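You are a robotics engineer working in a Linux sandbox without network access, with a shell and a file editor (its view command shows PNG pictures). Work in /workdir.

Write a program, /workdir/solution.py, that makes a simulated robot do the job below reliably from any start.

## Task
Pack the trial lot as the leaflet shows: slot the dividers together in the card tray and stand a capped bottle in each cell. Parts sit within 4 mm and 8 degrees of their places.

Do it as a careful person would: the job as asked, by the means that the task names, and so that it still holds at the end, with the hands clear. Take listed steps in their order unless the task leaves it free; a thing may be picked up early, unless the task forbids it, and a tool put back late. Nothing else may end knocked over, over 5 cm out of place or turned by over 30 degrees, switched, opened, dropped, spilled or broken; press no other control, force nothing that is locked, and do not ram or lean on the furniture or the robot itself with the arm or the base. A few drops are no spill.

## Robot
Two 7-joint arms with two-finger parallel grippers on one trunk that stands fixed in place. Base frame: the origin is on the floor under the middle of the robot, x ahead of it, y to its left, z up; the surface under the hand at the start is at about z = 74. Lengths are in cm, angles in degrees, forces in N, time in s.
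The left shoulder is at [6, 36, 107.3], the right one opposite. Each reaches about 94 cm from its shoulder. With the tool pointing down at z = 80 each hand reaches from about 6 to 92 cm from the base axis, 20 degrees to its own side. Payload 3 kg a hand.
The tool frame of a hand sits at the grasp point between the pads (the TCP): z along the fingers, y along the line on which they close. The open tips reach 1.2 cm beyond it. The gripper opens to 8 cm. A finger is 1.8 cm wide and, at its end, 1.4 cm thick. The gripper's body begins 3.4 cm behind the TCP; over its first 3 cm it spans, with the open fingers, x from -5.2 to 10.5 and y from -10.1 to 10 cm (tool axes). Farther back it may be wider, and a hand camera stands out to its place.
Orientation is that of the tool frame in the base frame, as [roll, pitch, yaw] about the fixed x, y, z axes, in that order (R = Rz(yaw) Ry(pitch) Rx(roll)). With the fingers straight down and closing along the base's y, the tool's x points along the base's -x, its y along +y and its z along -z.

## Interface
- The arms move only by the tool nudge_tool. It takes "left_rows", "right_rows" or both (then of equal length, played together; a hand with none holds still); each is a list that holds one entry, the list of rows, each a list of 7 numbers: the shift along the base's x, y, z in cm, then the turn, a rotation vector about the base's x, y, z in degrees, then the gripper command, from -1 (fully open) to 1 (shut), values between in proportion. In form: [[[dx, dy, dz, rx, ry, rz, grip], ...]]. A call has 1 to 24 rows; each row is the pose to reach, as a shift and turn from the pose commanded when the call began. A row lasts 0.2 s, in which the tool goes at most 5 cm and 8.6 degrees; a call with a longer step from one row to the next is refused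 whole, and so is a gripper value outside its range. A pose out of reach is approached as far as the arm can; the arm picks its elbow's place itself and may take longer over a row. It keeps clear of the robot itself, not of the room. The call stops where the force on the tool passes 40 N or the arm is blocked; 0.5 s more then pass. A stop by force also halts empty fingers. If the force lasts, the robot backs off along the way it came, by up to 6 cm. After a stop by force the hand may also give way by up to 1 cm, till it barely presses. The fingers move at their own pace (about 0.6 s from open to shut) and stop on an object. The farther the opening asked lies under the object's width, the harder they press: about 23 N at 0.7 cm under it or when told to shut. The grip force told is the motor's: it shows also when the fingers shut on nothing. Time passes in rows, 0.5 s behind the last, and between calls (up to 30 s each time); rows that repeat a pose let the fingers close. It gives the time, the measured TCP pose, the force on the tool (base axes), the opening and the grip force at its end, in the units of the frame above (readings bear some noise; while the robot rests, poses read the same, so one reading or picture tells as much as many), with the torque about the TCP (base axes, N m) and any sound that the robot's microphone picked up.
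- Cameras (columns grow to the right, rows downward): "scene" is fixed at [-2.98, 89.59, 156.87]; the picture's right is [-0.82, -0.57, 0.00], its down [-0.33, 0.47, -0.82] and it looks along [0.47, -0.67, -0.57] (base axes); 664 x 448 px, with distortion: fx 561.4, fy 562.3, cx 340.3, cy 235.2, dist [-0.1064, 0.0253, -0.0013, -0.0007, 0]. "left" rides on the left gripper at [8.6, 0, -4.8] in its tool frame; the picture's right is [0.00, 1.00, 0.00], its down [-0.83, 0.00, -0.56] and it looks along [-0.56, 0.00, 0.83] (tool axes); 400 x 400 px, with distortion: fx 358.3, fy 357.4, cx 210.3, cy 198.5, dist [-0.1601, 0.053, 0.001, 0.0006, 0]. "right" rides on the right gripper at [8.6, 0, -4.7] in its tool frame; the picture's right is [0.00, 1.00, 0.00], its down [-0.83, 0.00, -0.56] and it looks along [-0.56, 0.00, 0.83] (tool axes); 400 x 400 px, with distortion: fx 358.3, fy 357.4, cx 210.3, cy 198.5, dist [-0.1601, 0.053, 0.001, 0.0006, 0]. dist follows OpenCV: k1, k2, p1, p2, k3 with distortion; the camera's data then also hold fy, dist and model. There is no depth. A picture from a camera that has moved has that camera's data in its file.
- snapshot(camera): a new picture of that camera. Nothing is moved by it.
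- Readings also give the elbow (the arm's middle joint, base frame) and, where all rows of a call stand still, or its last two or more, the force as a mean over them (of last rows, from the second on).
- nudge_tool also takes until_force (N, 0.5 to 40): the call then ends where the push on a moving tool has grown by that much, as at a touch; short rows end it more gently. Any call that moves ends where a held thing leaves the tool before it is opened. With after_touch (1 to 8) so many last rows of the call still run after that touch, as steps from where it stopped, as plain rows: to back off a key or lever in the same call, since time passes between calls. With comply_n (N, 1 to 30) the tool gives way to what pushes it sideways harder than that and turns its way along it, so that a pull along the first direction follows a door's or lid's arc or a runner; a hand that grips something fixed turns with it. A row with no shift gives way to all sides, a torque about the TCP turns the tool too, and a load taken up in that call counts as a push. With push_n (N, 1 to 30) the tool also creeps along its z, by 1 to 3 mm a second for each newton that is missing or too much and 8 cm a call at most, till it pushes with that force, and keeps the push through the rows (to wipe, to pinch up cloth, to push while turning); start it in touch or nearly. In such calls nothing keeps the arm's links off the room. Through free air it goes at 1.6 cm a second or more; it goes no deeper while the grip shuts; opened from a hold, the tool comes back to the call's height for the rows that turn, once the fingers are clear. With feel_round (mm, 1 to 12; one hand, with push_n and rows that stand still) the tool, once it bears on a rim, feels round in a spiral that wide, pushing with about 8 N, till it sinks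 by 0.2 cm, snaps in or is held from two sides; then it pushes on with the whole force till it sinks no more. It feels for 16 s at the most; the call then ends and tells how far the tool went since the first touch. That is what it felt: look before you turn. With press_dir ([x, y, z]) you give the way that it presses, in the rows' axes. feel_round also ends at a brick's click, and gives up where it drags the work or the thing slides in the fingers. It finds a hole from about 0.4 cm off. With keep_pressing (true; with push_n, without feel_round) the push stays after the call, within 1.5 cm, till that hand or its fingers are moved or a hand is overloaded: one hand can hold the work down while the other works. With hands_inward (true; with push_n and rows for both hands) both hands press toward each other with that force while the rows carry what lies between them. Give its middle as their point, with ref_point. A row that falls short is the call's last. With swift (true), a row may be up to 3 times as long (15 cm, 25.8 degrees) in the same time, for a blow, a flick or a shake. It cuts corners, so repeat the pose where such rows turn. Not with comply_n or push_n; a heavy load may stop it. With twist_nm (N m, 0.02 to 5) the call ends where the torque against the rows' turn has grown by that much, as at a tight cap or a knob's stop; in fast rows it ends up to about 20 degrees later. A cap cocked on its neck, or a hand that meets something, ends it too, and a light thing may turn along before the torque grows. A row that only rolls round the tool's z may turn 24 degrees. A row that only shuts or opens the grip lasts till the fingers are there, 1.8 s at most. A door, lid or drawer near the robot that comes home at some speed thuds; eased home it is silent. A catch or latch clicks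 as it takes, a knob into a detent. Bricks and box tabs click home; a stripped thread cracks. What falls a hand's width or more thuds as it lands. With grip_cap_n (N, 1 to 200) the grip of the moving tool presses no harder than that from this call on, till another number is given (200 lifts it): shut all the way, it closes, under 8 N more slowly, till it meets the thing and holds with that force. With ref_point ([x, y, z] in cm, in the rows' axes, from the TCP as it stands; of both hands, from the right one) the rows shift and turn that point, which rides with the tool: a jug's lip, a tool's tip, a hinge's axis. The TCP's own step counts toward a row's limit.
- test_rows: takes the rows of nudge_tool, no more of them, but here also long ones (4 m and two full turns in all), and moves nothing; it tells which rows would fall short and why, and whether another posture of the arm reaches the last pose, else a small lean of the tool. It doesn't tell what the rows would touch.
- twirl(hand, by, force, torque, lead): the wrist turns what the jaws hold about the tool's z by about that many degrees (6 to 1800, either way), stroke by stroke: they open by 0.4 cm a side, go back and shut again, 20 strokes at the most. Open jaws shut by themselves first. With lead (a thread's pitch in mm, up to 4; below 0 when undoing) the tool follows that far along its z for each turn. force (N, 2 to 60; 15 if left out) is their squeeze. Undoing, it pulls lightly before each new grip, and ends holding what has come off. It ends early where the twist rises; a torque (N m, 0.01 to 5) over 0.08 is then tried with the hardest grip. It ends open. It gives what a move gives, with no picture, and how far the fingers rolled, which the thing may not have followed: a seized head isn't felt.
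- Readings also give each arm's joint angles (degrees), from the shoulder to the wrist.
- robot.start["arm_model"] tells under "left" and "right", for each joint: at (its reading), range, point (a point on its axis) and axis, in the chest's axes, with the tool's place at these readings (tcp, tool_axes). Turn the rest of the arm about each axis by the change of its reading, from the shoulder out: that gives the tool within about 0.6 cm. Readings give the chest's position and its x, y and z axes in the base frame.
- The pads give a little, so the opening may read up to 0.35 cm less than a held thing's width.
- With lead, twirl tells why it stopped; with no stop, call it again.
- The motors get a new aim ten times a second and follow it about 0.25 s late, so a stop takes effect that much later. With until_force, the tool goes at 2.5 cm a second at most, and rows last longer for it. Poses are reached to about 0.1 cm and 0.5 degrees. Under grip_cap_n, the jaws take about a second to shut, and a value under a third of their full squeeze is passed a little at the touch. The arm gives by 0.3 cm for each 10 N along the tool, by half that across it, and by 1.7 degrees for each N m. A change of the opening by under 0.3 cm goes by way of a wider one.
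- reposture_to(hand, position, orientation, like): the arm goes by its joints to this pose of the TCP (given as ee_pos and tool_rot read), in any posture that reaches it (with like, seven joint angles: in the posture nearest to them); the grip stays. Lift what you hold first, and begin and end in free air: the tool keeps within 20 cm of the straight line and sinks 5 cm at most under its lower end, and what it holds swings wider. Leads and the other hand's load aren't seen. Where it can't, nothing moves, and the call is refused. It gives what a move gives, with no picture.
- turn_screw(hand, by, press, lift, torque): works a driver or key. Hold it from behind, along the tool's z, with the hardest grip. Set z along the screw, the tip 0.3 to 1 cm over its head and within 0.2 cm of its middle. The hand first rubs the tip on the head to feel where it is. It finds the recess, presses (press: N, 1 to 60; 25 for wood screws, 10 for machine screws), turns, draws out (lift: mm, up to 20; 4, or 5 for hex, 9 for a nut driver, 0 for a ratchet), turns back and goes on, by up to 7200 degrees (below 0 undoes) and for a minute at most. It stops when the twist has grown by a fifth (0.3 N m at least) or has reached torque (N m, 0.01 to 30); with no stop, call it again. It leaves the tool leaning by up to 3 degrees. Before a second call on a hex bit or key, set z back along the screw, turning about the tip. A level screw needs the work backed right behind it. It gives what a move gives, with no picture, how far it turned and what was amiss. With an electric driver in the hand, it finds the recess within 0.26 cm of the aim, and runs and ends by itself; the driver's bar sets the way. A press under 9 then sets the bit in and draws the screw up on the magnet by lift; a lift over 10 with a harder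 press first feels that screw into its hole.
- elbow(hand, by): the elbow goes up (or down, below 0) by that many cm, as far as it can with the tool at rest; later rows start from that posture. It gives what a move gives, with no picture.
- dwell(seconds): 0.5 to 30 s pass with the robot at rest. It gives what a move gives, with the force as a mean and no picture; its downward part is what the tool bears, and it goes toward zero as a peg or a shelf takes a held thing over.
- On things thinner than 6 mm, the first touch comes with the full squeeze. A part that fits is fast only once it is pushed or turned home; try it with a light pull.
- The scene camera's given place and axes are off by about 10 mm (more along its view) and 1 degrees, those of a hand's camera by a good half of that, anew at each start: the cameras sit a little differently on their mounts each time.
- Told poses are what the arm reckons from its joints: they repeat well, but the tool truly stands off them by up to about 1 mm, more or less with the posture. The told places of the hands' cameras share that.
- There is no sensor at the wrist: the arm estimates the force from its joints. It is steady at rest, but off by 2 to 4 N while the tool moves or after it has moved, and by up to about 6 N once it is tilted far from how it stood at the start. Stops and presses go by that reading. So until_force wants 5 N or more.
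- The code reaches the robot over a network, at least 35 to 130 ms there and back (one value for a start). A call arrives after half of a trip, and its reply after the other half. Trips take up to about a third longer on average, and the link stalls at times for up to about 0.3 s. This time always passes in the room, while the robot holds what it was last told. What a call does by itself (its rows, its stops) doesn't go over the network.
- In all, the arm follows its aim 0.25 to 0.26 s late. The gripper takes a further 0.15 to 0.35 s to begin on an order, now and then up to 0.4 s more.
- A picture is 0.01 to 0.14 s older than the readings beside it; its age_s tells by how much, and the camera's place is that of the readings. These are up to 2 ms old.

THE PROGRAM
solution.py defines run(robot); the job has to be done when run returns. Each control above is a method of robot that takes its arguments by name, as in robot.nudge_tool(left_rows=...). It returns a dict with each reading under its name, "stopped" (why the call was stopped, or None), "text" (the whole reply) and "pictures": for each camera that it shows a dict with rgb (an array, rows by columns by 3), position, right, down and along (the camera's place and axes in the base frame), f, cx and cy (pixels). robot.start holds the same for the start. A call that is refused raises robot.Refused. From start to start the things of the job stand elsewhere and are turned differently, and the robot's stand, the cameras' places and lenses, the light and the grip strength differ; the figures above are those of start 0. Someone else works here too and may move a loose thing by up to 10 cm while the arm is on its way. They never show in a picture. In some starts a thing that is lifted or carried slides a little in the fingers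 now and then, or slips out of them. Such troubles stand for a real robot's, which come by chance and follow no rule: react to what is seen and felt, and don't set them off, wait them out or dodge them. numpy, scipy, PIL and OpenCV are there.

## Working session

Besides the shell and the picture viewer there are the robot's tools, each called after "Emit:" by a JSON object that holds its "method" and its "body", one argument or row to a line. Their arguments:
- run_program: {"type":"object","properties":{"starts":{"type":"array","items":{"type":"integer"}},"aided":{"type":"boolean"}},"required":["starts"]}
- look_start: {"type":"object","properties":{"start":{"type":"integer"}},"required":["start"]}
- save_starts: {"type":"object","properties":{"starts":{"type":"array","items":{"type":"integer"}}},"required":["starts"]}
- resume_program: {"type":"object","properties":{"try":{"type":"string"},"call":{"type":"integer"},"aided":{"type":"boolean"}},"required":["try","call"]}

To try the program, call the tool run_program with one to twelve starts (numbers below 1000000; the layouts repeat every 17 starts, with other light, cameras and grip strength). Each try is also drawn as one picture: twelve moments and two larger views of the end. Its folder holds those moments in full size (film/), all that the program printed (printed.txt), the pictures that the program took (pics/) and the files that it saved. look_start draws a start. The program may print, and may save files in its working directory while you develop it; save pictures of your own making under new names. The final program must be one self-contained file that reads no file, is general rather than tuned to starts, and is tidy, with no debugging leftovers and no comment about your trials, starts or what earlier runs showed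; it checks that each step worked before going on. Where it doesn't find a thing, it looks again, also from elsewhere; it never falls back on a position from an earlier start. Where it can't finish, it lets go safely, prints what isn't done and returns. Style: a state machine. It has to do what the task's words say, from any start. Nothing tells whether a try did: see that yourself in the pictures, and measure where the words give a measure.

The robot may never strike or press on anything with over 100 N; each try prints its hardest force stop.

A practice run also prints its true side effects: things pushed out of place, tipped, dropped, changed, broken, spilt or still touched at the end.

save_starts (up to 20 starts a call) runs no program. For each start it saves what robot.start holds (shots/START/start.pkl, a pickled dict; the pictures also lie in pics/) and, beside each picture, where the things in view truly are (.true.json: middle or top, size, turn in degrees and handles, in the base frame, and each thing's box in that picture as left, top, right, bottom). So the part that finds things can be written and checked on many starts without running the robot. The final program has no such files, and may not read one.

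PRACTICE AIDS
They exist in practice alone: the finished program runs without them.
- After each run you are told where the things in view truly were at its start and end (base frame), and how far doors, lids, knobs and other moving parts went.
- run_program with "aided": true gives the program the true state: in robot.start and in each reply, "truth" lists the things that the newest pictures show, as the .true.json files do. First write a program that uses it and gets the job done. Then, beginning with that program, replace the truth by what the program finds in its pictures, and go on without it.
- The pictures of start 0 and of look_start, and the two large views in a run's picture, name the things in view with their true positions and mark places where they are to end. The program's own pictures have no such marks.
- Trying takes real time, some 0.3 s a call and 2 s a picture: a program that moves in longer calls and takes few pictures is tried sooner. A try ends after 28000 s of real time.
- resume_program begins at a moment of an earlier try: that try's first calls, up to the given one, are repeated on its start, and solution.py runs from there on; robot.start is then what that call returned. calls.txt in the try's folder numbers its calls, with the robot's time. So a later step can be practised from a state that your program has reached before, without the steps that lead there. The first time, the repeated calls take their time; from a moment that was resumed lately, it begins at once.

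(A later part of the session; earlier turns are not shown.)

View /workdir/tmp/a.png

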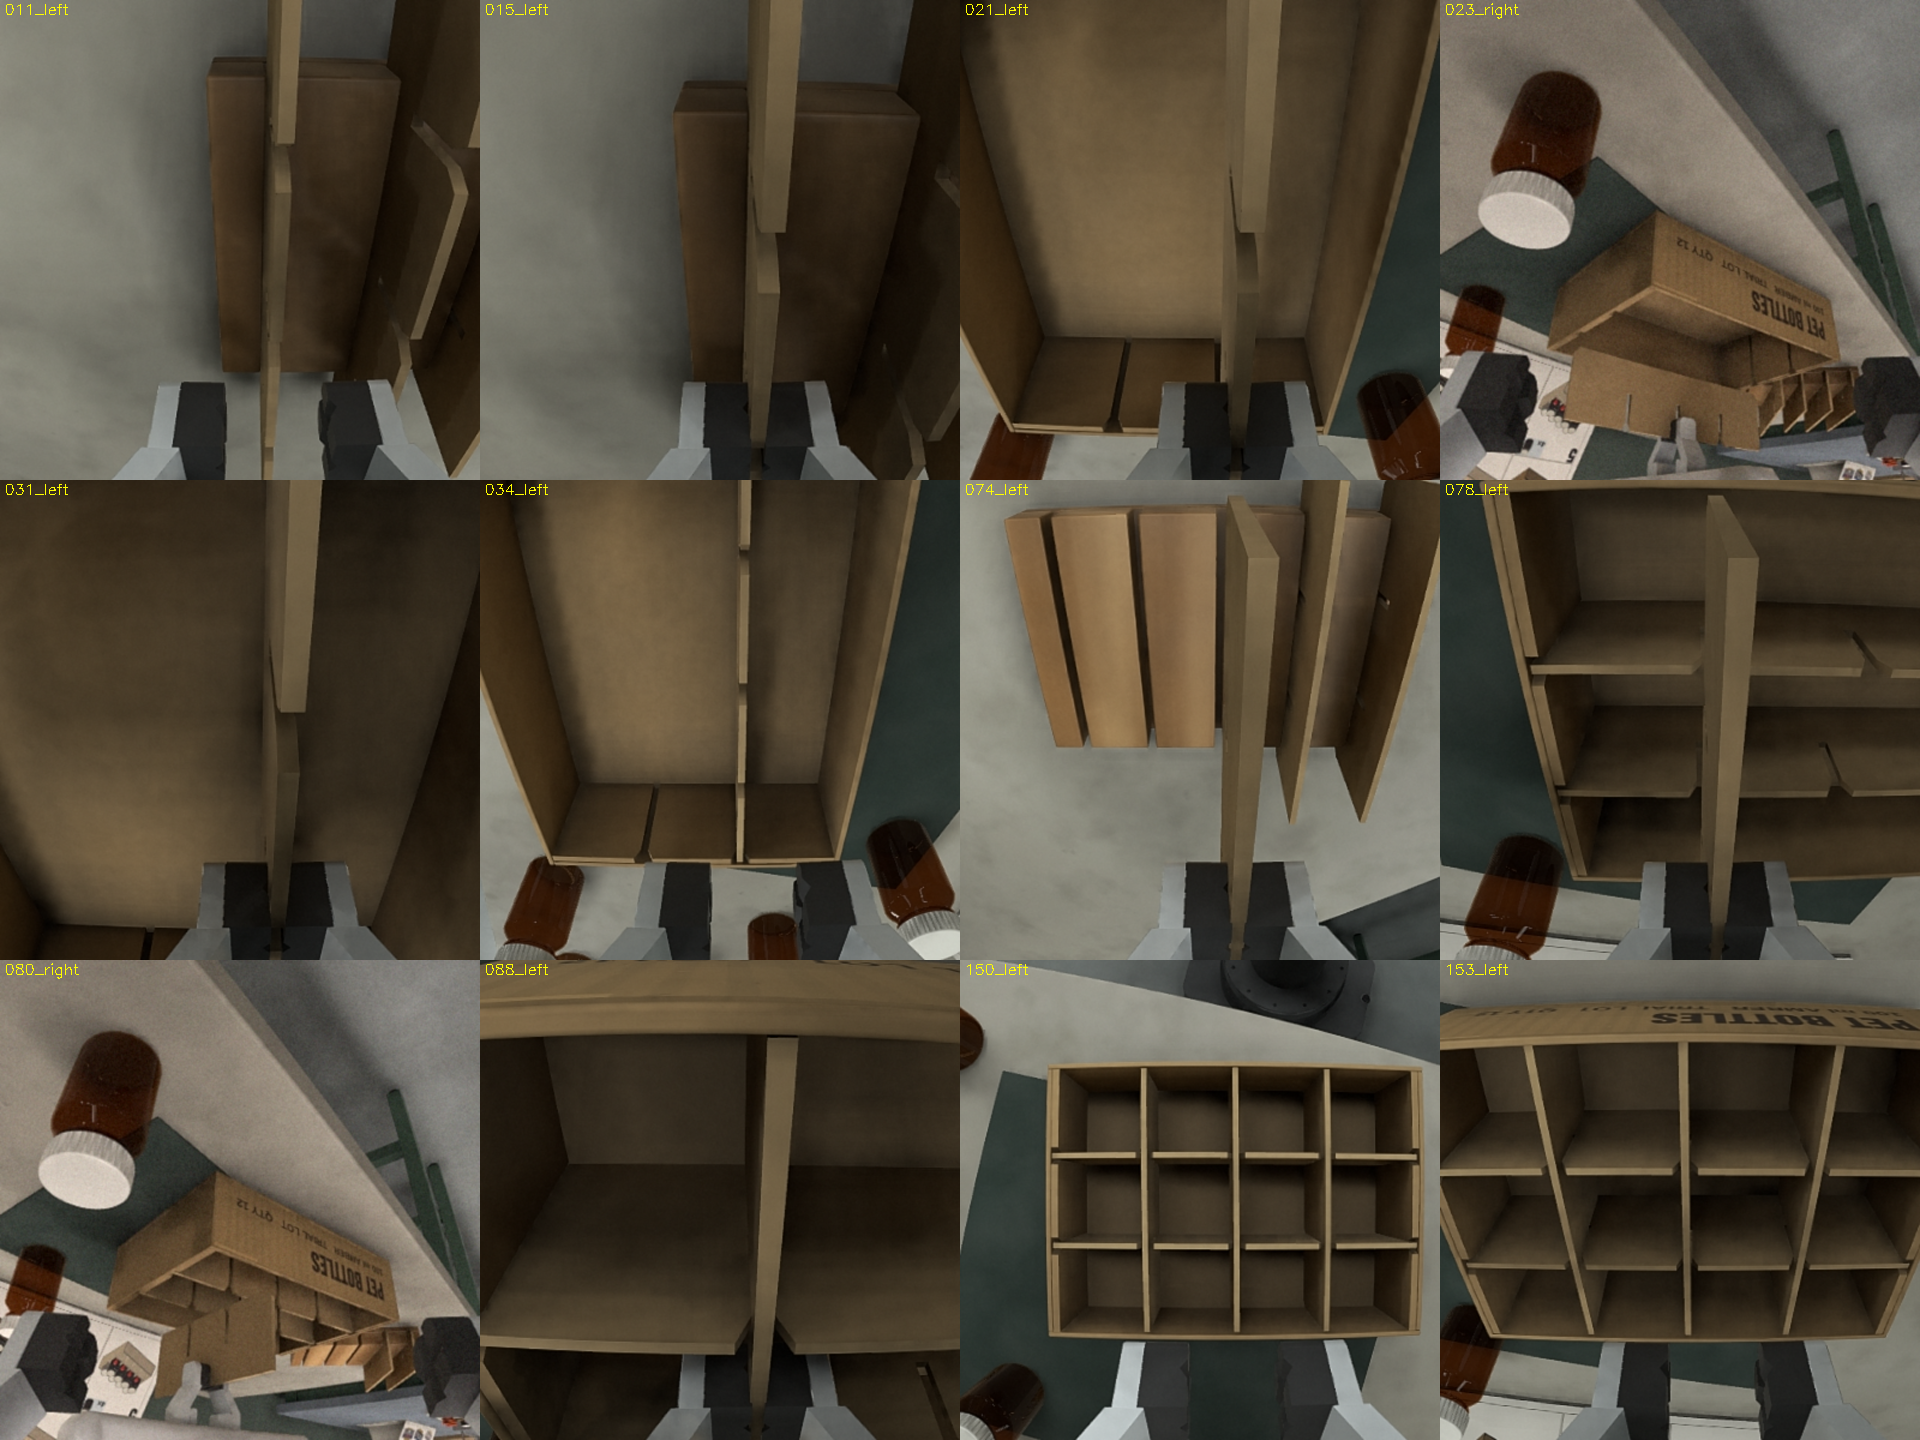

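```bash
cd /workdir; cat > aided1.py <<'E'
import math, time, pickle, os, json
import numpy as np, cv2
from scipy.spatial.transform import Rotation as Rot

def Rz(d): return Rot.from_euler('z', d, degrees=True).as_matrix()
def Ry(d): return Rot.from_euler('y', d, degrees=True).as_matrix()
DOWN = np.diag([-1., 1., -1.])
def tool(yaw=0., tilt=0.): return Rz(yaw) @ Ry(tilt) @ DOWN
SH={'left':np.array([6,36,107.3]),'right':np.array([6,-36,107.3])}
SG={'left':1,'right':-1}
def spare(h,p,yaw,tilt):
    z=tool(yaw,tilt)[:,2]; f=np.array(p)-21*z-SH[h]; a=f@z; r=np.linalg.norm(f-a*z)
    return 71.9-math.hypot(a,r-8.8)
def az(h,p): return math.degrees(math.atan2(p[1]-SH[h][1],p[0]-SH[h][0]))
def yaw_ok(h,p,yaw): return -195<SG[h]*(yaw-az(h,p))<105
class Bot:
    def __init__(s, robot):
        s.r = robot; s.last = robot.start; s.n=0
        s.cmd = {h: s.pose(h) for h in SH}; s.ang={h:np.zeros(2) for h in SH}
        s.grip = {'left': -1., 'right': -1.}; s.truth=robot.start['truth']
    def pose(s, h):
        return np.array(s.last[h + '_ee_pos'], float), Rot.from_euler('xyz', s.last[h + '_tool_rot'], degrees=True).as_matrix()
    def call(s,h,poses,**kw):
        p0,R0=s.cmd[h]
        rows=[[*map(float,p-p0),*map(float,Rot.from_matrix(R@R0.T).as_rotvec(degrees=True)),s.grip[h]] for p,R in poses]
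        s.last=s.r.nudge_tool(**{h+'_rows':[rows]},**kw); s.cmd[h]=poses[-1]
        if s.last['stopped']:
            s.cmd[h]=s.pose(h)
            if 'as much as was asked' not in s.last['stopped']: print('  STOP',s.last['clock'],s.last['stopped'])
        extra=[l for l in s.last['text'].split('\n') if not l.startswith(('left_','right_','chest','clock','left joints','right joints','stopped in'))]
        if extra: print('  TEXT',s.last['clock'],extra)
        return s.last
    def go(s, h, p, ang=None, opening=None, step=4., turn=8., hold=0, **kw):
        p0=s.cmd[h][0]; a0=s.ang[h]; p=np.array(p,float); a=a0 if ang is None else np.array(ang,float)
        if opening is not None: s.grip[h]=1-opening/4
        n=max(1,math.ceil(np.linalg.norm(p-p0)/step),math.ceil(np.linalg.norm(a-a0)/turn))
        poses=[(p0+(p-p0)*k/n,tool(*(a0+(a-a0)*k/n))) for k in range(1,n+1)]; poses+=[poses[-1]]*hold
        s.ang[h]=a
        for i in range(0,len(poses),20):
            r=s.call(h,poses[i:i+20],**kw)
            if r['stopped']: return r
        e=np.linalg.norm(s.pose(h)[0]-p)
        if e>0.3: print('  SHORT',s.last['clock'],h,p.round(1),a,e)
        return r
    def snap(s, c, tag):
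        r = s.r.snapshot(camera=c); s.truth=r['truth']; s.n+=1
        pickle.dump(dict(pic=r['pictures'][c],truth=r['truth'],cam=c,tag=tag,read={k:v for k,v in s.last.items() if k not in('truth','pictures')}), open(f'{s.n:03d}_{tag}_{c}.pkl', 'wb'))
        return r
    def near(s,name,p):
        c=[t for t in s.truth if name in t['name']]
        return min(c,key=lambda t:np.linalg.norm(np.array(t['centre'])[:len(p)]-p)) if c else None
def short(t): return None if t is None else (t['centre'],t['yaw'],t['tilt'])
def pick_pose(h,src,dst,syaws,dyaws,rigid,zs=(82,94)):
    best=None
    for tilt in (0,8,15,20,25):
        for a in syaws:
            if not yaw_ok(h,src,a) or min(spare(h,[*src[:2],z],a,tilt) for z in zs)<0.8: continue
            for b in dyaws:
                if not yaw_ok(h,dst,b) or min(spare(h,[*dst[:2],z],b,tilt) for z in zs)<0.8: continue
                c=tilt*10+abs(a-az(h,src))*.5+abs(b-az(h,dst))*.5+abs(a-b)*.2
                if best is None or c<best[0]: best=(c,a,b,tilt)
    return best
PARK={'left':[35,48,108],'right':[35,-48,108]}
def run(robot):
    b=Bot(robot); bottles=[]
    def gather():
        for t in b.truth:
            if 'bottle' in t['name'] and t['centre'][2]<80 and not any(np.linalg.norm(np.array(t['centre'][:2])-q)<1 for q in bottles): bottles.append(np.array(t['centre'][:2]))
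    gather(); tray=b.near('tray',[0,0]); divs=[t for t in b.truth if t['name'].endswith('divider')]
    for h in SH: b.go(h,PARK[h],(0,0))
    b.snap('scene','survey'); gather(); tray=b.near('tray',[0,0]) or tray
    divs=[t for t in b.truth if t['name'].endswith('divider')] if len(divs)<5 else divs
    for h,ys in (('right',(-45,-15)),('left',(40,10))):
        for x,y in ((50,ys[0]),(70,ys[0]),(70,ys[1]),(50,ys[1])):
            b.go(h,[x,y,118],(0,20)); b.snap(h,'survey'); gather()
        T=np.array(tray['centre'][:2])
        for yaw,tilt,d in ((0,25,26),(-80,15,24),(80,15,24),(-170,10,24),(0,0,20)):
            yaw=SG[h]*yaw+az(h,T); R=tool(yaw,tilt); p=np.array([*T,80])-R@(np.array([-.56,0,.83])*d+[8.6,0,-4.8]+np.array([-.83,0,-.56])*-3)
            if spare(h,p,yaw,tilt)>1 and p[0]<82: b.go(h,p,(yaw,tilt)); b.snap(h,'calib')
        b.go(h,[*b.cmd[h][0][:2],104]); b.go(h,PARK[h],(0,0))
    print('bottles',len(bottles),'divs',len(divs))
    def frame(t):
        y=(t['yaw']+180)%180-180+0.; u=np.array([math.cos(math.radians(y)),math.sin(math.radians(y))])
        if frame.u is not None and u@frame.u<0: u=-u; y+=180
        frame.u=u
        return np.array(t['centre'][:2]),y,u,np.array([-u[1],u[0]])
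    frame.u=None
    def retray(tag):
        nonlocal tray
        t=b.near('tray',[0,0])
        if t is None: b.snap('scene','lost'); t=b.near('tray',[0,0]) or tray
        if np.linalg.norm(np.array(t['centre'])-tray['centre'])>0.25 or abs(t['yaw']-tray['yaw'])>1: print('  TRAY MOVED',tag,b.last['clock'],short(tray),short(t))
        tray=t
    def carry(h,name,src,dstf,syaw,dyawf,tilt,zg,zc,zp,op,tag):
        b.go(h,[*b.cmd[h][0][:2],max(b.cmd[h][0][2],92)],opening=op)
        b.go(h,[*src,max(zc,91)],(syaw,tilt),opening=op); b.snap(h,tag+'_far')
        t=b.near(name,src)
        if t is None or np.linalg.norm(t['centre'][:2]-src)>0.3:
            b.snap('scene','lost'); print('  SRC MOVED',b.last['clock'],src,[short(x) for x in b.truth if name in x['name']]); return False
        b.go(h,[*src,zg+3.5]); b.snap(h,tag+'_near')
        t=b.near(name,src)
        if t is None or np.linalg.norm(t['centre'][:2]-src)>0.3:
            b.snap('scene','lost'); print('  SRC MOVED LATE',b.last['clock'],src,[short(x) for x in b.truth if name in x['name']]); return False
        b.go(h,[*src,zg],step=1,until_force=8)
        r=b.go(h,b.cmd[h][0],opening=0,hold=1); o=r[h+'_opening']; b.snap(h,tag+'_grip')
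        def rel(w):
            p,R=b.pose(h); t=b.near(name,p-[0,0,3.5])
            return f"{w} {None if t is None else ((Rz(b.ang[h][0]).T@(t['centre']-p)).round(1).tolist(),t['tilt'])} o{b.last[h+'_opening']}"
        msg=[rel('grip')]
        b.go(h,[*src,zc],step=2); b.snap(h,tag+'_lift'); msg.append(rel('lift'))
        b.go(h,[*dstf(),zc],(dyawf(),tilt),step=3); b.snap(h,tag+'_hover'); msg.append(rel('hover')); retray(tag)
        if b.last[h+'_opening']<o-0.15:
            b.snap('scene','dropped'); print('  DROPPED',b.last['clock'],tag,msg,[short(x) for x in b.truth if name in x['name']]); return None
        p=b.pose(h)[0]; t=b.near(name,p-[0,0,3.5]); off=np.array(t['centre'][:2])-p[:2]
        if np.linalg.norm(off)<0.15: off=off*0
        zl=zp+6.6
        b.go(h,[*(dstf()-off),zl],(dyawf(),tilt),step=2); b.snap(h,tag+'_low'); msg.append(rel('low'))
        r=b.go(h,[*(dstf()-off),zp-0.2],step=0.5,until_force=7); z=r[h+'_ee_pos'][2]; msg.append(rel('down'))
        b.go(h,b.cmd[h][0],opening=op if 'div' in name else o+0.9,hold=1)
        b.go(h,[*(dstf()-off),zp+4],step=2); b.go(h,[*(dstf()-off),zc]); b.snap(h,tag+'_after'); t=b.near(name,dstf())
        print(tag,h,'tilt',tilt,b.last['clock'],'|'.join(msg),'z',round(z-zp,2),'err',(t['centre'][:2]-dstf()).round(1),t['centre'][2],t['tilt']); retray(tag+'after')
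        return True
    jobs=[('long',0,2.62),('long',0,-2.62),('short',5.25,0),('short',0,0),('short',-5.25,0)]
    for k,(n,a,c) in enumerate(jobs):
        for tries in range(2):
            ds=[d for d in divs if n in d['name']]
            if not ds: break
            d=ds[0]; src=np.array(d['centre'][:2])
            dstf=lambda: (lambda T,y,u,v:T+a*u+c*v)(*frame(tray))
            y0=frame(tray)[1]
            pl=pick_pose('left',src,dstf(),[d['yaw']+180*i for i in range(-2,3)],[y0+(90 if n=='short' else 0)+180*i for i in range(-3,3)],True,(80,90))
            if pl is None: print('no reach',n); return
            r=carry('left',d['name'],src,dstf,pl[1],lambda:pl[2]+frame(tray)[1]-y0,pl[3],80.2,91,80.0,2.2,f'd{k}')
            if r is None: return
            if r: divs.remove(d); break
            b.go('left',[*b.cmd['left'][0][:2],100]); b.snap('left','lost')
            divs=[t for t in b.truth if t['name'].endswith('divider') and t['centre'][2]>77.6 and np.linalg.norm(t['centre'][:2]-frame(tray)[0])>8]
    T,y,u,v=frame(tray); sv=1 if v@(T-[6,-20])>0 else -1; su=1 if u@(T-[6,-36])>0 else -1
    cur='left'
    for k,(c,a) in enumerate([(sv*c*5.25,su*a*5.25) for c in (1,0,-1) for a in (1.5,.5,-.5,-1.5)]):
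      for tries in range(2):
        dstf=lambda: (lambda T,y,u,v:T+a*u+c*v)(*frame(tray))
        y0=frame(tray)[1]; best=None
        for h in SH:
            for i,q in enumerate(bottles):
                pl=pick_pose(h,q,dstf(),np.arange(-240,240,30),[y0+45+90*i for i in range(-6,6)],False)
                if pl:
                    cost=pl[0]+np.linalg.norm(q-dstf())+(30 if h!=cur else 0)+(q[1]>5)*(-40 if h=='left' else 40)+(50 if h=='left' else 0)
                    if best is None or cost<best[0]: best=(cost,h,i,pl)
        if best is None: print('no reach',k); break
        _,h,i,pl=best
        if h!=cur: b.go(cur,[*b.cmd[cur][0][:2],100]); b.go(cur,PARK[cur],(0,0)); cur=h
        r=carry(h,'bottle',bottles.pop(i),dstf,pl[1],lambda:pl[2]+frame(tray)[1]-y0,pl[3],82.4,94,83.0,6.4,f'b{k}')
        if r: break
        b.go(h,[*b.cmd[h][0][:2],112]); b.snap(h,'lost'); gather()
        bottles[:]=[q for q in bottles if np.linalg.norm(q-frame(tray)[0])>11]
    T=frame(tray)[0]
    b.go(cur,[T[0]+3,T[1],104],(0,30)); b.snap(cur,'final')
    b.go(cur,PARK[cur],(0,0))
E
cp aided1.py solution.py
```

```text
(no output)
```

Emit:
{"method": "run_program", "body": {
  "starts": [0,1,4],
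  "aided": true
}}

```text
start 0: the program ran to its end; ended at 475 s after 357 calls; force stops 0; side effects: lot bottle10 on the floor; picture: runs/004_start0/film.png
truly, at the start (base frame, cm): card tray middle [55.8, -2.1, 77.4], turned -76.0 degrees; short divider middle [54.3, 34.0, 77.7], turned -125.0 degrees; short divider middle [57.2, 32.0, 77.7], turned -125.0 degrees; short divider middle [60.2, 29.9, 77.7], turned -125.0 degrees; long divider middle [63.1, 27.8, 77.7], turned -125.0 degrees; long divider middle [66.1, 25.7, 77.7], turned -125.0 degrees; capped bottle middle [68.7, -28.7, 78.4], turned -97.0 degrees; capped bottle middle [49.2, -25.3, 78.4], turned -100.0 degrees; capped bottle middle [50.8, -42.1, 78.4], turned -82.0 degrees; capped bottle middle [58.8, -54.7, 78.4], turned 163.0 degrees; capped bottle middle [61.6, -37.2, 78.4], turned 2.0 degrees; capped bottle middle [69.5, -51.9, 78.4], turned 97.0 degrees; capped bottle middle [73.9, -14.4, 78.6], turned 38.0 degrees; capped bottle middle [86.3, -50.4, 78.4], turned 153.0 degrees; capped bottle middle [75.5, -32.3, 78.4], turned -9.0 degrees; capped bottle middle [83.5, -35.9, 78.4], turned -80.0 degrees
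truly, at the end (base frame, cm): card tray middle [55.1, -2.2, 77.4], turned -76.0 degrees; short divider middle [54.3, 34.0, 77.7], turned -125.0 degrees; short divider middle [57.2, 32.0, 77.7], turned -125.0 degrees; short divider middle [53.8, 2.9, 77.5], turned -166.0 degrees; long divider middle [63.1, 27.8, 77.7], turned -125.0 degrees; long divider middle [66.1, 25.7, 77.7], turned -125.0 degrees; capped bottle middle [68.7, -28.7, 78.4], turned -97.0 degrees; capped bottle middle [49.1, -25.3, 78.4], turned -100.0 degrees; capped bottle middle [50.8, -42.1, 78.4], turned -82.0 degrees; capped bottle middle [49.2, -1.1, 79.0], turned -138.0 degrees; capped bottle middle [61.6, -37.2, 78.4], turned 2.0 degrees; capped bottle middle [48.1, 4.1, 79.0], turned 155.0 degrees; capped bottle middle [73.9, -14.4, 78.6], turned 38.0 degrees; capped bottle middle [50.6, -6.1, 79.0], turned 62.0 degrees; capped bottle middle [75.5, -32.3, 78.4], turned -9.0 degrees; capped bottle middle [83.5, -35.9, 78.4], turned -80.0 degrees
15.4], 0) o0.0|low ([-29.4, -23.7, -11.1], 0) o0.0|down ([-29.4, -23.7, -4.2], 0) o0.0 z -0.35 err [ 20.7 -19.8] 78.6 0
  SHORT 317.7 right [44.1 19.4 94. ] [59.  0.] 7.302433901116445
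  SHORT 322.4 right [ 83.5 -35.9  94. ] [0. 0.] 7.2213572131559856
  SHORT 323.6 right [ 83.5 -35.9  85.9] [0. 0.] 7.140427158090755
  SHORT 326.4 right [ 83.5 -35.9  82.4] [0. 0.] 7.3219806063660124
  SHORT 328.1 right [ 83.5 -35.9  82.4] [0. 0.] 7.311983315079434
  SHORT 329.9 right [ 83.5 -35.9  94. ] [0. 0.] 7.291543046571143
  SHORT 333.7 right [54.5  0.3 94. ] [59.  0.] 7.329217228933559
  SHORT 335.7 right [46.7  9.2 89.6] [59.  0.] 7.267894291487286
  SHORT 339.1 right [46.7  9.2 82.8] [59.  0.] 7.308265713266962
  SHORT 340.4 right [46.7  9.2 82.8] [59.  0.] 7.308265713266962
  SHORT 341.6 right [46.7  9.2 87. ] [59.  0.] 7.3483610307490626
  SHORT 342.5 right [46.7  9.2 94. ] [59.  0.] 7.2903469457072925
b5 right tilt 0 342.5 grip ([0.1, 7.3, -3.9], 0) o0.0|lift ([0.1, 7.3, -15.5], 0) o0.0|hover ([-3.5, -11.2, -15.3], 0) o0.0|low ([-22.0, -16.2, -11.1], 0) o0.0|down ([-22.0, -16.2, -4.3], 0) o0.0 z -0.27 err [ 19.4 -14.7] 78.6 0
  SHORT 344.4 right [46.7  9.2 94. ] [59.  0.] 7.249386124688258
  SHORT 348.3 right [ 50.8 -42.1  94. ] [0. 0.] 7.191258582473583
  SHORT 350.2 right [ 50.8 -42.1  85.9] [0. 0.] 7.29305148754621
b6 right tilt 0 367.2 grip ([0.1, -5.8, -5.6], 0) o0.0|lift ([0.0, -0.1, -15.6], 0) o0.0|hover ([-6.2, -11.3, -15.4], 0) o0.0|low ([-27.2, -16.3, -11.2], 0) o0.0|down ([-27.3, -16.2, -4.3], 0) o0.0 z -0.25 err [18.2 -9.7] 78.6 0
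  TEXT 391.9 ['heard: thud']
b7 right tilt 0 394.0 grip ([-0.0, 0.0, -3.9], 1) o3.98|lift ([-0.0, -0.1, -3.9], 1) o3.98|hover ([16.8, 4.7, -15.3], 0) o3.98|low ([-0.0, -0.0, -3.9], 1) o3.98|down ([0.0, -0.0, 2.8], 1) o3.98 z -0.2 err [ 5.1 -6. ] 78.6 0
b8 right tilt 0 419.4 grip ([-0.0, -0.0, -4.0], 0) o3.98|lift ([-0.1, 0.0, -3.9], 0) o3.98|hover ([-0.1, 0.0, -3.9], 0) o3.98|low ([-0.1, 0.0, -4.0], 0) o3.98|down ([-0.1, -0.0, 2.7], 0) o3.98 z -0.06 err [-0.  -0.1] 79.0 0
b9 right tilt 0 444.2 grip ([-0.0, 0.1, -3.9], 0) o3.98|lift ([-0.0, 0.1, -3.9], 0) o3.98|hover ([-0.1, -0.0, -4.0], 0) o3.98|low ([-0.0, 0.1, -3.9], 0) o3.98|down ([3.7, 3.7, -3.9], 0) o3.98 z -0.06 err [-0.1 -0.2] 79.0 0
b10 right tilt 8 469.6 grip ([-0.0, -0.0, -3.9], 0) o4.02|lift ([-0.1, -0.0, -4.0], 0) o4.02|hover ([-0.0, 0.0, -4.0], 0) o4.02|low ([-0.1, 0.0, -4.0], 0) o4.02|down ([3.6, 3.7, -4.0], 0) o4.02 z -0.05 err [-0.  -0.1] 79.0 0
no reach 11

start 1: the program ran to its end; ended at 461 s after 345 calls; force stops 0; side effects: none; picture: runs/004_start1/film.png
truly, at the start (base frame, cm): card tray middle [62.9, 11.4, 77.4], turned -90.0 degrees; short divider middle [50.8, 37.6, 77.7], turned -80.0 degrees; short divider middle [54.4, 38.3, 77.7], turned -80.0 degrees; short divider middle [57.9, 38.9, 77.7], turned -80.0 degrees; long divider middle [61.5, 39.5, 77.7], turned -80.0 degrees; long divider middle [65.0, 40.1, 77.7], turned -80.0 degrees; capped bottle middle [48.5, 18.2, 78.5], turned -148.0 degrees; capped bottle middle [61.7, -12.3, 78.4], turned -23.0 degrees; capped bottle middle [51.3, -35.1, 78.4], turned 139.0 degrees; capped bottle middle [47.5, -3.9, 78.4], turned 158.0 degrees; capped bottle middle [85.7, -23.8, 78.4], turned -116.0 degrees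; capped bottle middle [65.2, -25.8, 78.4], turned -66.0 degrees; capped bottle middle [68.4, -37.4, 78.4], turned -100.0 degrees; capped bottle middle [53.2, -15.5, 78.4], turned -84.0 degrees; capped bottle middle [73.1, -23.3, 78.4], turned 35.0 degrees; capped bottle middle [80.5, 4.7, 78.4], turned -84.0 degrees
truly, at the end (base frame, cm): card tray middle [64.1, 10.8, 77.4], turned -87.0 degrees; short divider middle [64.3, 5.6, 77.5], turned 4.0 degrees; short divider middle [64.0, 10.9, 77.5], turned 4.0 degrees; short divider middle [63.8, 16.0, 77.5], turned 3.0 degrees; long divider middle [61.5, 39.5, 77.7], turned -80.0 degrees; long divider middle [61.4, 10.6, 77.5], turned -87.0 degrees; capped bottle middle [69.0, 18.9, 79.0], turned -159.0 degrees; capped bottle middle [61.3, -19.9, 78.4], turned -23.0 degrees; capped bottle middle [64.3, 8.2, 79.0], turned -173.0 degrees; capped bottle middle [69.1, 13.7, 79.0], turned 146.0 degrees; capped bottle middle [58.4, 18.3, 79.0], turned 146.0 degrees; capped bottle middle [65.2, -25.8, 78.4], turned -66.0 degrees; capped bottle middle [64.5, 3.0, 79.0], turned -52.0 degrees; capped bottle middle [53.2, -15.5, 78.4], turned -84.0 degrees; capped bottle middle [73.1, -23.3, 78.4], turned 35.0 degrees; capped bottle middle [58.7, 13.1, 79.0], turned 24.0 degrees
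4.3, -0.6, -15.6], 0) o0.0|hover ([14.0, -2.1, -15.6], 0) o0.0|low ([-5.3, 2.7, -11.1], 0) o0.0|down ([-5.3, 2.7, -4.3], 0) o0.0 z -0.26 err [-0.7 10.5] 79.0 0
  SHORT 302.2 right [58.9 -5.8 94. ] [48.  0.] 7.531871489645779
  SHORT 304.1 right [ 73.1 -23.3  94. ] [30.  0.] 7.570957667296787
  SHORT 305.4 right [ 73.1 -23.3  85.9] [30.  0.] 7.490774325795697
  SHORT 307.6 right [ 73.1 -23.3  82.4] [30.  0.] 7.491234878175959
  SHORT 309.4 right [ 73.1 -23.3  82.4] [30.  0.] 7.491234878175959
  SHORT 311.4 right [ 73.1 -23.3  94. ] [30.  0.] 7.501066590825601
  SHORT 315.5 right [63.7 18.7 94. ] [48.  0.] 7.50509684293635
  SHORT 317.1 right [58.2 16.1 89.6] [48.  0.] 7.565002905925082
  SHORT 320.6 right [58.2 16.1 82.8] [48.  0.] 7.544825146378395
  SHORT 321.9 right [58.2 16.1 82.8] [48.  0.] 7.544901826817597
  SHORT 323.1 right [58.2 16.1 87. ] [48.  0.] 7.516191432001609
  SHORT 324.1 right [58.2 16.1 94. ] [48.  0.] 7.535081912268218
b4 right tilt 0 324.1 grip ([3.9, 6.4, -4.0], 0) o0.0|lift ([3.9, 6.4, -15.6], 0) o0.0|hover ([5.5, -2.4, -14.9], 0) o0.0|low ([11.2, -4.7, -10.6], 0) o0.0|down ([11.1, -4.7, -3.8], 0) o0.0 z -0.24 err [5.3 0.2] 79.0 0
  SHORT 325.8 right [58.2 16.1 94. ] [48.  0.] 7.514951172239511
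  SHORT 328.6 right [ 65.2 -25.8  94. ] [30.  0.] 7.51096531745421
  SHORT 329.9 right [ 65.2 -25.8  85.9] [30.  0.] 7.541087454737549
b5 right tilt 0 347.8 grip ([0.9, -5.2, -5.6], 0) o0.0|lift ([0.1, -0.1, -15.6], 0) o0.0|hover ([3.7, -3.7, -15.0], 0) o0.0|low ([7.4, -7.3, -10.6], 0) o0.0|down ([7.4, -7.3, -3.8], 0) o0.0 z -0.23 err [5.1 0.3] 79.0 0
b6 right tilt 0 373.1 grip ([0.1, 0.0, -4.0], 0) o3.97|lift ([0.0, -0.0, -3.9], 0) o3.97|hover ([0.0, -0.0, -4.0], 0) o3.97|low ([0.0, -0.0, -4.0], 0) o3.97|down ([0.0, 0.0, 2.6], 0) o3.97 z -0.02 err [0.1 0. ] 79.0 0
b7 right tilt 0 397.8 grip ([0.2, 0.0, -4.0], 0) o3.94|lift ([0.2, -0.0, -4.0], 0) o3.94|hover ([0.1, -0.0, -4.0], 0) o3.94|low ([0.1, -0.0, -3.9], 0) o3.94|down ([3.9, 3.6, -4.0], 0) o3.94 z -0.01 err [-0.   0.1] 79.0 0
b8 right tilt 8 423.3 grip ([-0.0, -0.0, -4.0], 0) o3.96|lift ([-0.0, -0.0, -4.0], 0) o3.96|hover ([-0.1, -0.1, -4.0], 0) o3.95|low ([0.0, -0.0, -4.0], 0) o3.95|down ([0.1, -0.0, 2.6], 0) o3.95 z -0.01 err [-0.  -0.1] 79.0 0
b9 left tilt 8 455.8 grip ([-0.0, 0.0, -3.9], 0) o3.98|lift ([-0.0, 0.1, -3.9], 0) o3.98|hover ([-0.0, 0.0, -4.0], 0) o3.98|low ([0.0, -0.0, -4.0], 0) o3.98|down ([-3.7, 3.6, -4.0], 0) o3.98 z -0.04 err [-0. -0.] 79.0 0
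no reach 10
no reach 11

start 4: the program ran to its end; ended at 487 s after 356 calls; force stops 0; side effects: none; picture: runs/004_start4/film.png
truly, at the start (base frame, cm): card tray middle [51.7, 0.5, 77.4], turned -120.0 degrees; short divider middle [34.2, 28.3, 77.7], turned -83.0 degrees; short divider middle [37.8, 28.8, 77.7], turned -83.0 degrees; short divider middle [41.3, 29.2, 77.7], turned -83.0 degrees; long divider middle [44.9, 29.7, 77.7], turned -83.0 degrees; long divider middle [48.5, 30.1, 77.7], turned -83.0 degrees; capped bottle middle [43.9, -25.2, 78.4], turned -134.0 degrees; capped bottle middle [33.8, -35.2, 78.4], turned -71.0 degrees; capped bottle middle [32.0, -12.5, 78.4], turned 161.0 degrees; capped bottle middle [62.4, -32.1, 78.4], turned 61.0 degrees; capped bottle middle [34.2, -25.9, 78.4], turned -169.0 degrees; capped bottle middle [53.8, -18.4, 78.6], turned 9.0 degrees; capped bottle middle [63.9, -47.3, 78.4], turned 134.0 degrees; capped bottle middle [54.9, -40.0, 78.4], turned -111.0 degrees; capped bottle middle [35.2, -44.0, 78.4], turned -55.0 degrees; capped bottle middle [81.3, -32.8, 78.4], turned -161.0 degrees
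truly, at the end (base frame, cm): card tray middle [51.1, 0.9, 77.4], turned -121.0 degrees; short divider middle [34.2, 28.3, 77.7], turned -83.0 degrees; short divider middle [37.8, 28.8, 77.7], turned -83.0 degrees; short divider middle [41.3, 29.2, 77.7], turned -83.0 degrees; long divider middle [44.9, 29.7, 77.7], turned -83.0 degrees; long divider middle [48.5, 30.1, 77.7], turned -83.0 degrees; capped bottle middle [40.8, -55.2, 78.4], turned -88.0 degrees; capped bottle middle [43.9, -25.2, 78.4], turned -134.0 degrees; capped bottle middle [33.8, -35.2, 78.4], turned -71.0 degrees; capped bottle middle [32.0, -12.5, 78.4], turned 161.0 degrees; capped bottle middle [62.4, -32.1, 78.4], turned 61.0 degrees; capped bottle middle [34.2, -25.9, 78.4], turned -169.0 degrees; capped bottle middle [53.8, -18.4, 78.6], turned 9.0 degrees; capped bottle middle [63.9, -47.3, 78.4], turned 134.0 degrees; capped bottle middle [54.9, -40.0, 78.4], turned -111.0 degrees; capped bottle middle [35.2, -44.0, 78.4], turned -55.0 degrees
6 right [45.9 22.3 94. ] [14.  0.] 19.80278146849229
b8 right tilt 0 428.6 grip ([7.2, 5.5, -14.4], 0) o0.0|lift ([7.1, 5.6, -25.9], 0) o0.0|hover ([1.7, -12.8, -25.7], 0) o0.0|low ([-16.4, -14.5, -21.5], 0) o0.0|down ([-16.3, -14.5, -14.8], 0) o0.0 z 10.17 err [  3.1 -28.8] 78.6 0
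  SHORT 430.1 right [45.9 22.3 94. ] [14.  0.] 19.798350179221657
  SHORT 434.4 right [ 63.9 -47.3  94. ] [0. 0.] 19.816243337222126
  SHORT 435.7 right [ 63.9 -47.3  85.9] [0. 0.] 19.754665271778205
  SHORT 437.8 right [ 63.9 -47.3  82.4] [0. 0.] 19.803333052796948
  SHORT 439.6 right [ 63.9 -47.3  82.4] [0. 0.] 19.800035353503784
  SHORT 441.5 right [ 63.9 -47.3  94. ] [0. 0.] 19.827801189239317
  SHORT 446.0 right [48.   5.9 94. ] [14.  0.] 19.745199621240324
  SHORT 447.9 right [40.6 13.3 89.6] [14.  0.] 19.770884204519017
  SHORT 451.4 right [40.6 13.3 82.8] [14.  0.] 19.734836934551197
  SHORT 452.9 right [40.6 13.3 82.8] [14.  0.] 19.742533580625345
  SHORT 454.1 right [40.6 13.3 87. ] [14.  0.] 19.716032590353713
  SHORT 455.1 right [40.6 13.3 94. ] [14.  0.] 19.793754751725285
b9 right tilt 0 455.1 grip ([1.6, 16.8, -14.3], 0) o0.0|lift ([1.6, 16.8, -25.9], 0) o0.0|hover ([5.3, -9.0, -25.7], 0) o0.0|low ([-9.0, -7.1, -21.5], 0) o0.0|down ([-9.0, -7.1, -14.7], 0) o0.0 z 10.11 err [-16.  -18.4] 78.4 0
  SHORT 456.4 right [40.6 13.3 94. ] [14.  0.] 19.794137339767463
  SHORT 460.6 right [ 40.8 -55.2  94. ] [-30.   0.] 19.825541606725402
  SHORT 461.9 right [ 40.8 -55.2  85.9] [-30.   0.] 19.804810021810347
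  SHORT 464.0 right [ 40.8 -55.2  82.4] [-30.   0.] 19.745546333287404
  SHORT 465.6 right [ 40.8 -55.2  82.4] [-30.   0.] 19.755573897004354
  SHORT 467.6 right [ 40.8 -55.2  94. ] [-30.   0.] 19.800656554771102
  SHORT 472.1 right [45.2  1.4 94. ] [14.  0.] 19.78564160912533
  SHORT 474.0 right [45.  11.1 89.6] [14.  0.] 19.778475461959406
  SHORT 477.6 right [45.  11.1 82.8] [14.  0.] 19.758214961265967
  SHORT 479.0 right [45.  11.1 82.8] [14.  0.] 19.754152039673126
  SHORT 480.2 right [45.  11.1 87. ] [14.  0.] 19.8130489765977
  SHORT 481.2 right [45.  11.1 94. ] [14.  0.] 19.820539436466905
b10 right tilt 0 481.2 grip ([-17.5, 22.2, -14.3], 0) o0.0|lift ([-7.0, 15.3, -26.0], 0) o0.0|hover ([-2.1, -9.5, -25.9], 0) o0.0|low ([-12.7, -3.8, -21.5], 0) o0.0|down ([-12.7, -3.9, -14.7], 0) o0.0 z 10.12 err [-13.2 -13.9] 78.4 0
no reach 11
  SHORT 482.9 right [ 54.1   0.9 104. ] [ 0. 30.] 19.845578852731908
  SHORT 487.2 right [ 35. -48. 108.] [0. 0.] 19.697416074196124
```

```bash
cd /workdir; for s in 0 1 4; do echo == $s; awk '/SHORT/{n++; if(n>2) next; print; next} {n=0; print}' runs/004_start$s/printed.txt | head -24 | cut -c1-330; done
```

```text
== 0
  TEXT 12.7 ['right hand out of reach, approached as far as the arm can: row 7 (row 7: the arm is stretched; short by 3.5 cm and 0.0 degrees)']
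  SHORT 12.7 right [ 70. -15. 118.] [ 0. 20.] 7.4320522064904795
  SHORT 15.7 right [ 50. -15. 118.] [ 0. 20.] 7.280171701271888
  TEXT 50.9 ['left hand out of reach, approached as far as the arm can: row 5 (row 5: the arm is stretched; short by 1.3 cm and 0.0 degrees)']
  SHORT 50.9 left [ 70.  10. 118.] [ 0. 20.] 12.502195807137241
  SHORT 53.0 left [ 50.  10. 118.] [ 0. 20.] 12.55180066763331
bottles 11 divs 5
  SHORT 83.3 left [ 35.  48. 108.] [0. 0.] 12.520830643371879
  SHORT 86.0 left [63.1 27.8 91. ] [55.  0.] 12.461272005698293
d0 left tilt 0 105.3 grip ([-10.2, -7.3, -2.4], 0) o0.0|lift ([-10.2, -7.3, -13.2], 0) o0.0|hover ([-12.3, 11.2, -13.1], 0) o0.0|low ([-24.6, 22.4, -8.8], 0) o0.0|down ([-24.6, 22.4, -2.0], 0) o0.0 z -0.34 err [ 7.8 27.2] 77.7 0
  TRAY MOVED d0after 105.3 ([55.8, -2.1, 77.4], -76.0, 0) ([55.1, -2.2, 77.4], -76.0, 0)
  SHORT 106.1 left [ 50.4 -16.1  92. ] [-76.   0.] 12.557055406534916
  SHORT 110.1 left [66.1 25.7 91. ] [55.  0.] 12.490580450883776
d1 left tilt 0 130.0 grip ([-10.2, -3.6, -2.4], 0) o0.0|lift ([-10.1, -3.6, -13.2], 0) o0.0|hover ([-15.0, 14.8, -13.2], 0) o0.0|low ([-27.2, 31.9, -8.8], 0) o0.0|down ([-27.2, 31.9, -2.0], 0) o0.0 z -0.27 err [13.5 28.5] 77.7 0
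  SHORT 130.9 left [ 41.9 -20.9  92. ] [-76.   0.] 12.58526155133142
  SHORT 135.0 left [54.3 34.  91. ] [55.  0.] 12.550816706493643
d2 left tilt 0 154.5 grip ([-10.2, -7.3, -2.4], 0) o0.0|lift ([-10.2, -7.4, -13.2], 0) o0.0|hover ([9.8, 22.9, -13.2], 0) o0.0|low ([19.6, 45.9, -8.7], 0) o0.0|down ([19.6, 45.9, -2.0], 0) o0.0 z -0.31 err [ 3.8 37.2] 77.7 0
  SHORT 155.3 left [ 52.4 -31.9  92. ] [14.  0.] 12.575206608695884
  SHORT 159.3 left [57.2 32.  91. ] [55.  0.] 12.530881852447576
d3 left tilt 0 178.0 grip ([-10.2, -3.7, -2.4], 0) o0.0|lift ([-10.2, -3.8, -13.1], 0) o0.0|hover ([9.8, 17.7, -13.2], 0) o0.0|low ([19.5, 35.4, -8.9], 0) o0.0|down ([19.6, 35.4, -4.1], 0) o0.0 z 1.78 err [ 5.1 32.1] 77.7 0
d4 left tilt 0 199.1 grip ([0.0, -0.0, -2.5], 0) o0.23|lift ([0.0, -0.0, -2.5], 0) o0.23|hover ([0.0, 0.0, -2.4], 0) o0.23|low ([0.0, -0.0, -2.5], 0) o0.23|down ([-0.0, -0.0, 4.2], 0) o0.23 z -0.03 err [-0.  0.] 77.5 0
  SHORT 204.7 right [ 35. -48. 108.] [0. 0.] 7.251792881763785
  SHORT 208.2 right [ 73.9 -14.4  94. ] [30.  0.] 7.261129388738366
b0 right tilt 0 226.6 grip ([3.7, 6.2, -3.8], 0) o0.0|lift ([3.7, 6.2, -15.3], 0) o0.0|hover ([-3.8, -20.6, -15.3], 0) o0.0|low ([-29.6, -25.6, -11.1], 0) o0.0|down ([-29.6, -25.6, -4.4], 0) o0.0 z -0.24 err [ 15.6 -21.1] 78.6 0
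== 1
  TEXT 11.8 ['right hand out of reach, approached as far as the arm can: row 7 (row 7: the arm is stretched; short by 3.8 cm and 0.0 degrees)']
  SHORT 11.8 right [ 70. -15. 118.] [ 0. 20.] 7.591007838225436
  SHORT 14.9 right [ 50. -15. 118.] [ 0. 20.] 7.5305378293983765
  TEXT 49.5 ['left hand out of reach, approached as far as the arm can: row 5 (row 5: the arm is stretched; short by 1.3 cm and 0.0 degrees)']
  SHORT 49.5 left [ 70.  10. 118.] [ 0. 20.] 12.511358839071
  SHORT 52.5 left [ 50.  10. 118.] [ 0. 20.] 12.570286392918819
bottles 10 divs 5
  SHORT 83.4 left [ 35.  48. 108.] [0. 0.] 12.480821287078825
  SHORT 86.0 left [61.5 39.5 91. ] [-80.   0.] 12.440936459929372
d0 left tilt 0 106.6 grip ([12.3, 1.5, -2.4], 0) o0.0|lift ([12.4, 1.5, -13.2], 0) o0.0|hover ([-15.6, -3.9, -13.2], 0) o0.0|low ([-31.8, -4.3, -8.8], 0) o0.0|down ([-31.8, -4.3, -2.3], 0) o0.0 z 0.03 err [-4.  28.1] 77.7 0
  TRAY MOVED d0after 106.6 ([62.9, 11.4, 77.4], -90.0, 0) ([64.0, 10.8, 77.4], -86.0, 0)
d1 left tilt 0 128.8 grip ([0.0, -0.0, -2.5], 0) o0.25|lift ([-0.1, 0.0, -2.5], 0) o0.25|hover ([0.1, 0.0, -2.5], 0) o0.25|low ([0.1, 0.0, -2.5], 0) o0.25|down ([-0.0, -0.0, 4.1], 0) o0.25 z -0.03 err [ 0. -0.] 77.5 0
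d2 left tilt 0 150.8 grip ([-0.0, 0.0, -2.5], 0) o0.22|lift ([-0.0, 0.0, -2.5], 0) o0.22|hover ([-0.1, -0.1, -2.4], 0) o0.22|low ([-0.0, -0.0, -2.5], 0) o0.22|down ([-0.1, -0.0, 4.1], 0) o0.22 z 0.0 err [-0.1 -0.1] 77.5 0
d3 left tilt 0 173.0 grip ([-0.0, -0.0, -2.5], 0) o0.22|lift ([0.0, -0.0, -2.5], 0) o0.22|hover ([-0.0, -0.1, -2.5], 0) o0.22|low ([-0.0, -0.0, -2.5], 0) o0.22|down ([-0.1, -5.3, -2.5], 0) o0.22 z -0.01 err [0. 0.] 77.5 0
d4 left tilt 0 194.8 grip ([0.0, 0.0, -2.5], 0) o0.22|lift ([-0.0, -0.0, -2.5], 0) o0.22|hover ([0.0, -0.0, -2.5], 0) o0.22|low ([0.0, -0.0, -2.5], 0) o0.22|down ([0.0, -5.2, -2.5], 0) o0.22 z -0.01 err [-0. -0.] 77.5 0
b0 left tilt 0 216.9 grip ([0.1, -0.0, -3.9], 3) o3.96|lift ([0.0, -0.0, -3.9], 3) o3.96|hover ([-0.0, -0.0, -4.0], 3) o3.96|low ([0.1, 0.1, -3.9], 3) o3.96|down ([0.1, 0.1, 2.7], 3) o3.96 z -0.04 err [ 0.2 -0.1] 79.0 0
  SRC MOVED LATE 222.3 [ 61.7 -12.3] [([68.9, 18.9, 79.0], -159.0, 0), ([61.3, -19.4, 78.4], -23.0, 0), ([51.3, -35.1, 78.4], 139.0, 0), ([47.5, -3.9, 78.4], 158.0, 0), ([85.7, -23.8, 78.4], -116.0, 0), ([65.2, -25.8, 78.4], -66.0, 0), ([68.4, -37.4, 78.4], -100.0, 0), ([53.2, -15.5, 78.4], -84.0, 0), ([73.1, -23.3, 78.4], 35.0,
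b1 left tilt 0 246.8 grip ([0.0, 0.0, -4.0], 0) o3.95|lift ([-0.0, -0.0, -4.0], 0) o3.95|hover ([0.0, 0.0, -4.0], 0) o3.95|low ([-0.0, -0.0, -3.9], 0) o3.95|down ([-3.6, 3.7, -4.0], 0) o3.95 z -0.03 err [-0.  0.] 79.0 0
  SHORT 253.9 right [ 35. -48. 108.] [0. 0.] 7.531122094349554
  SHORT 257.3 right [ 53.2 -15.5  94. ] [30.  0.] 7.620951384177701
b2 right tilt 0 276.9 grip ([3.8, 6.4, -3.9], 0) o0.0|lift ([3.8, 6.4, -15.6], 0) o0.0|hover ([10.2, -5.8, -15.5], 0) o0.0|low ([-12.8, -4.7, -11.1], 0) o0.0|down ([-12.8, -4.8, -4.4], 0) o0.0 z -0.24 err [-0.4  5.2] 79.0 0
  SHORT 278.8 right [58.3  4.7 94. ] [48.  0.] 7.535202981637802
  SHORT 280.8 right [ 61.3 -19.9  94. ] [30.  0.] 7.580659601908005
b3 right tilt 0 300.1 grip ([4.3, -0.6, -3.9], 0) o0.0|lift ([4.3, -0.6, -15.6], 0) o0.0|hover ([14.0, -2.1, -15.6], 0) o0.0|low ([-5.3, 2.7, -11.1], 0) o0.0|down ([-5.3, 2.7, -4.3], 0) o0.0 z -0.26 err [-0.7 10.5] 79.0 0
== 4
  TEXT 12.4 ['right hand out of reach, approached as far as the arm can: row 7 (row 7: the arm is stretched; short by 2.9 cm and 0.0 degrees)']
  SHORT 12.4 right [ 70. -15. 118.] [ 0. 20.] 6.5942019987258504
  SHORT 15.3 right [ 50. -15. 118.] [ 0. 20.] 6.622793972335241
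  TEXT 51.3 ['left hand out of reach, approached as far as the arm can: row 5 (row 5: the arm is stretched; short by 1.3 cm and 0.0 degrees)']
  SHORT 51.3 left [ 70.  10. 118.] [ 0. 20.] 12.460642038033193
  SHORT 53.4 left [ 50.  10. 118.] [ 0. 20.] 12.522016610754035
bottles 11 divs 5
  SHORT 84.2 left [ 35.  48. 108.] [0. 0.] 12.511566648505692
  SHORT 87.1 left [44.9 29.7 91. ] [-83.   0.] 12.481702608218159
d0 left tilt 0 106.4 grip ([12.4, -1.3, -2.3], 0) o0.0|lift ([12.4, -1.4, -13.2], 0) o0.0|hover ([-13.3, -13.8, -13.2], 0) o0.0|low ([-26.6, -27.6, -8.8], 0) o0.0|down ([-26.6, -27.6, -1.9], 0) o0.0 z -0.36 err [-5.5 30.9] 77.7 0
  TRAY MOVED d0after 106.4 ([51.7, 0.5, 77.4], -120.0, 0) ([51.1, 0.9, 77.4], -121.0, 0)
  SHORT 107.3 left [ 59.3 -19.3  92. ] [-120.    0.] 12.541789215482686
  SHORT 110.5 left [48.5 30.1 91. ] [-83.   0.] 12.521996645902757
d1 left tilt 0 129.3 grip ([12.4, -1.3, -2.4], 0) o0.0|lift ([12.5, -1.3, -13.2], 0) o0.0|hover ([-13.1, -8.0, -13.1], 0) o0.0|low ([-23.9, -19.0, -8.7], 0) o0.0|down ([-23.9, -19.0, -2.0], 0) o0.0 z -0.31 err [-4.  27.5] 77.7 0
  SHORT 130.2 left [ 49.  -13.1  92. ] [-121.    0.] 12.55258493442663
  SHORT 133.8 left [34.2 28.3 91. ] [-83.   0.] 12.491160874794623
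  TEXT 136.7 ["left hand out of reach, approached as far as the arm can: row 3 (row 3: the arm would meet the robot's body; short by 0.3 cm and 0.0 degrees)"]
  SHORT 136.7 left [34.2 28.3 80.2] [-83.   0.] 12.547689030255727
  SHORT 138.9 left [34.2 28.3 80.2] [-83.   0.] 12.570544936477495
d2 left tilt 0 154.2 grip ([12.4, -1.3, -3.6], 0) o0.0|lift ([12.5, -1.3, -14.3], 0) o0.0|hover ([-16.4, 13.9, -14.3], 0) o0.0|low ([-32.8, 27.7, -9.9], 0) o0.0|down ([-32.8, 27.7, -3.2], 0) o0.0 z 0.89 err [-7.1 32.8] 77.7 0
  SHORT 155.1 left [ 55.3 -23.9  92. ] [-31.   0.] 12.58381131173382
  SHORT 159.3 left [37.8 28.8 91. ] [-83.   0.] 12.545967479632644
d3 left tilt 0 179.8 grip ([12.4, -1.4, -3.6], 0) o0.0|lift ([12.5, -1.3, -14.4], 0) o0.0|hover ([-16.4, 8.6, -14.4], 0) o0.0|low ([-32.7, 17.2, -10.0], 0) o0.0|down ([-32.8, 17.1, -3.1], 0) o0.0 z 0.84 err [-9.8 28.3] 77.7 0
  SHORT 180.7 left [ 60.7 -14.9  92. ] [-31.   0.] 12.602241864049427
```

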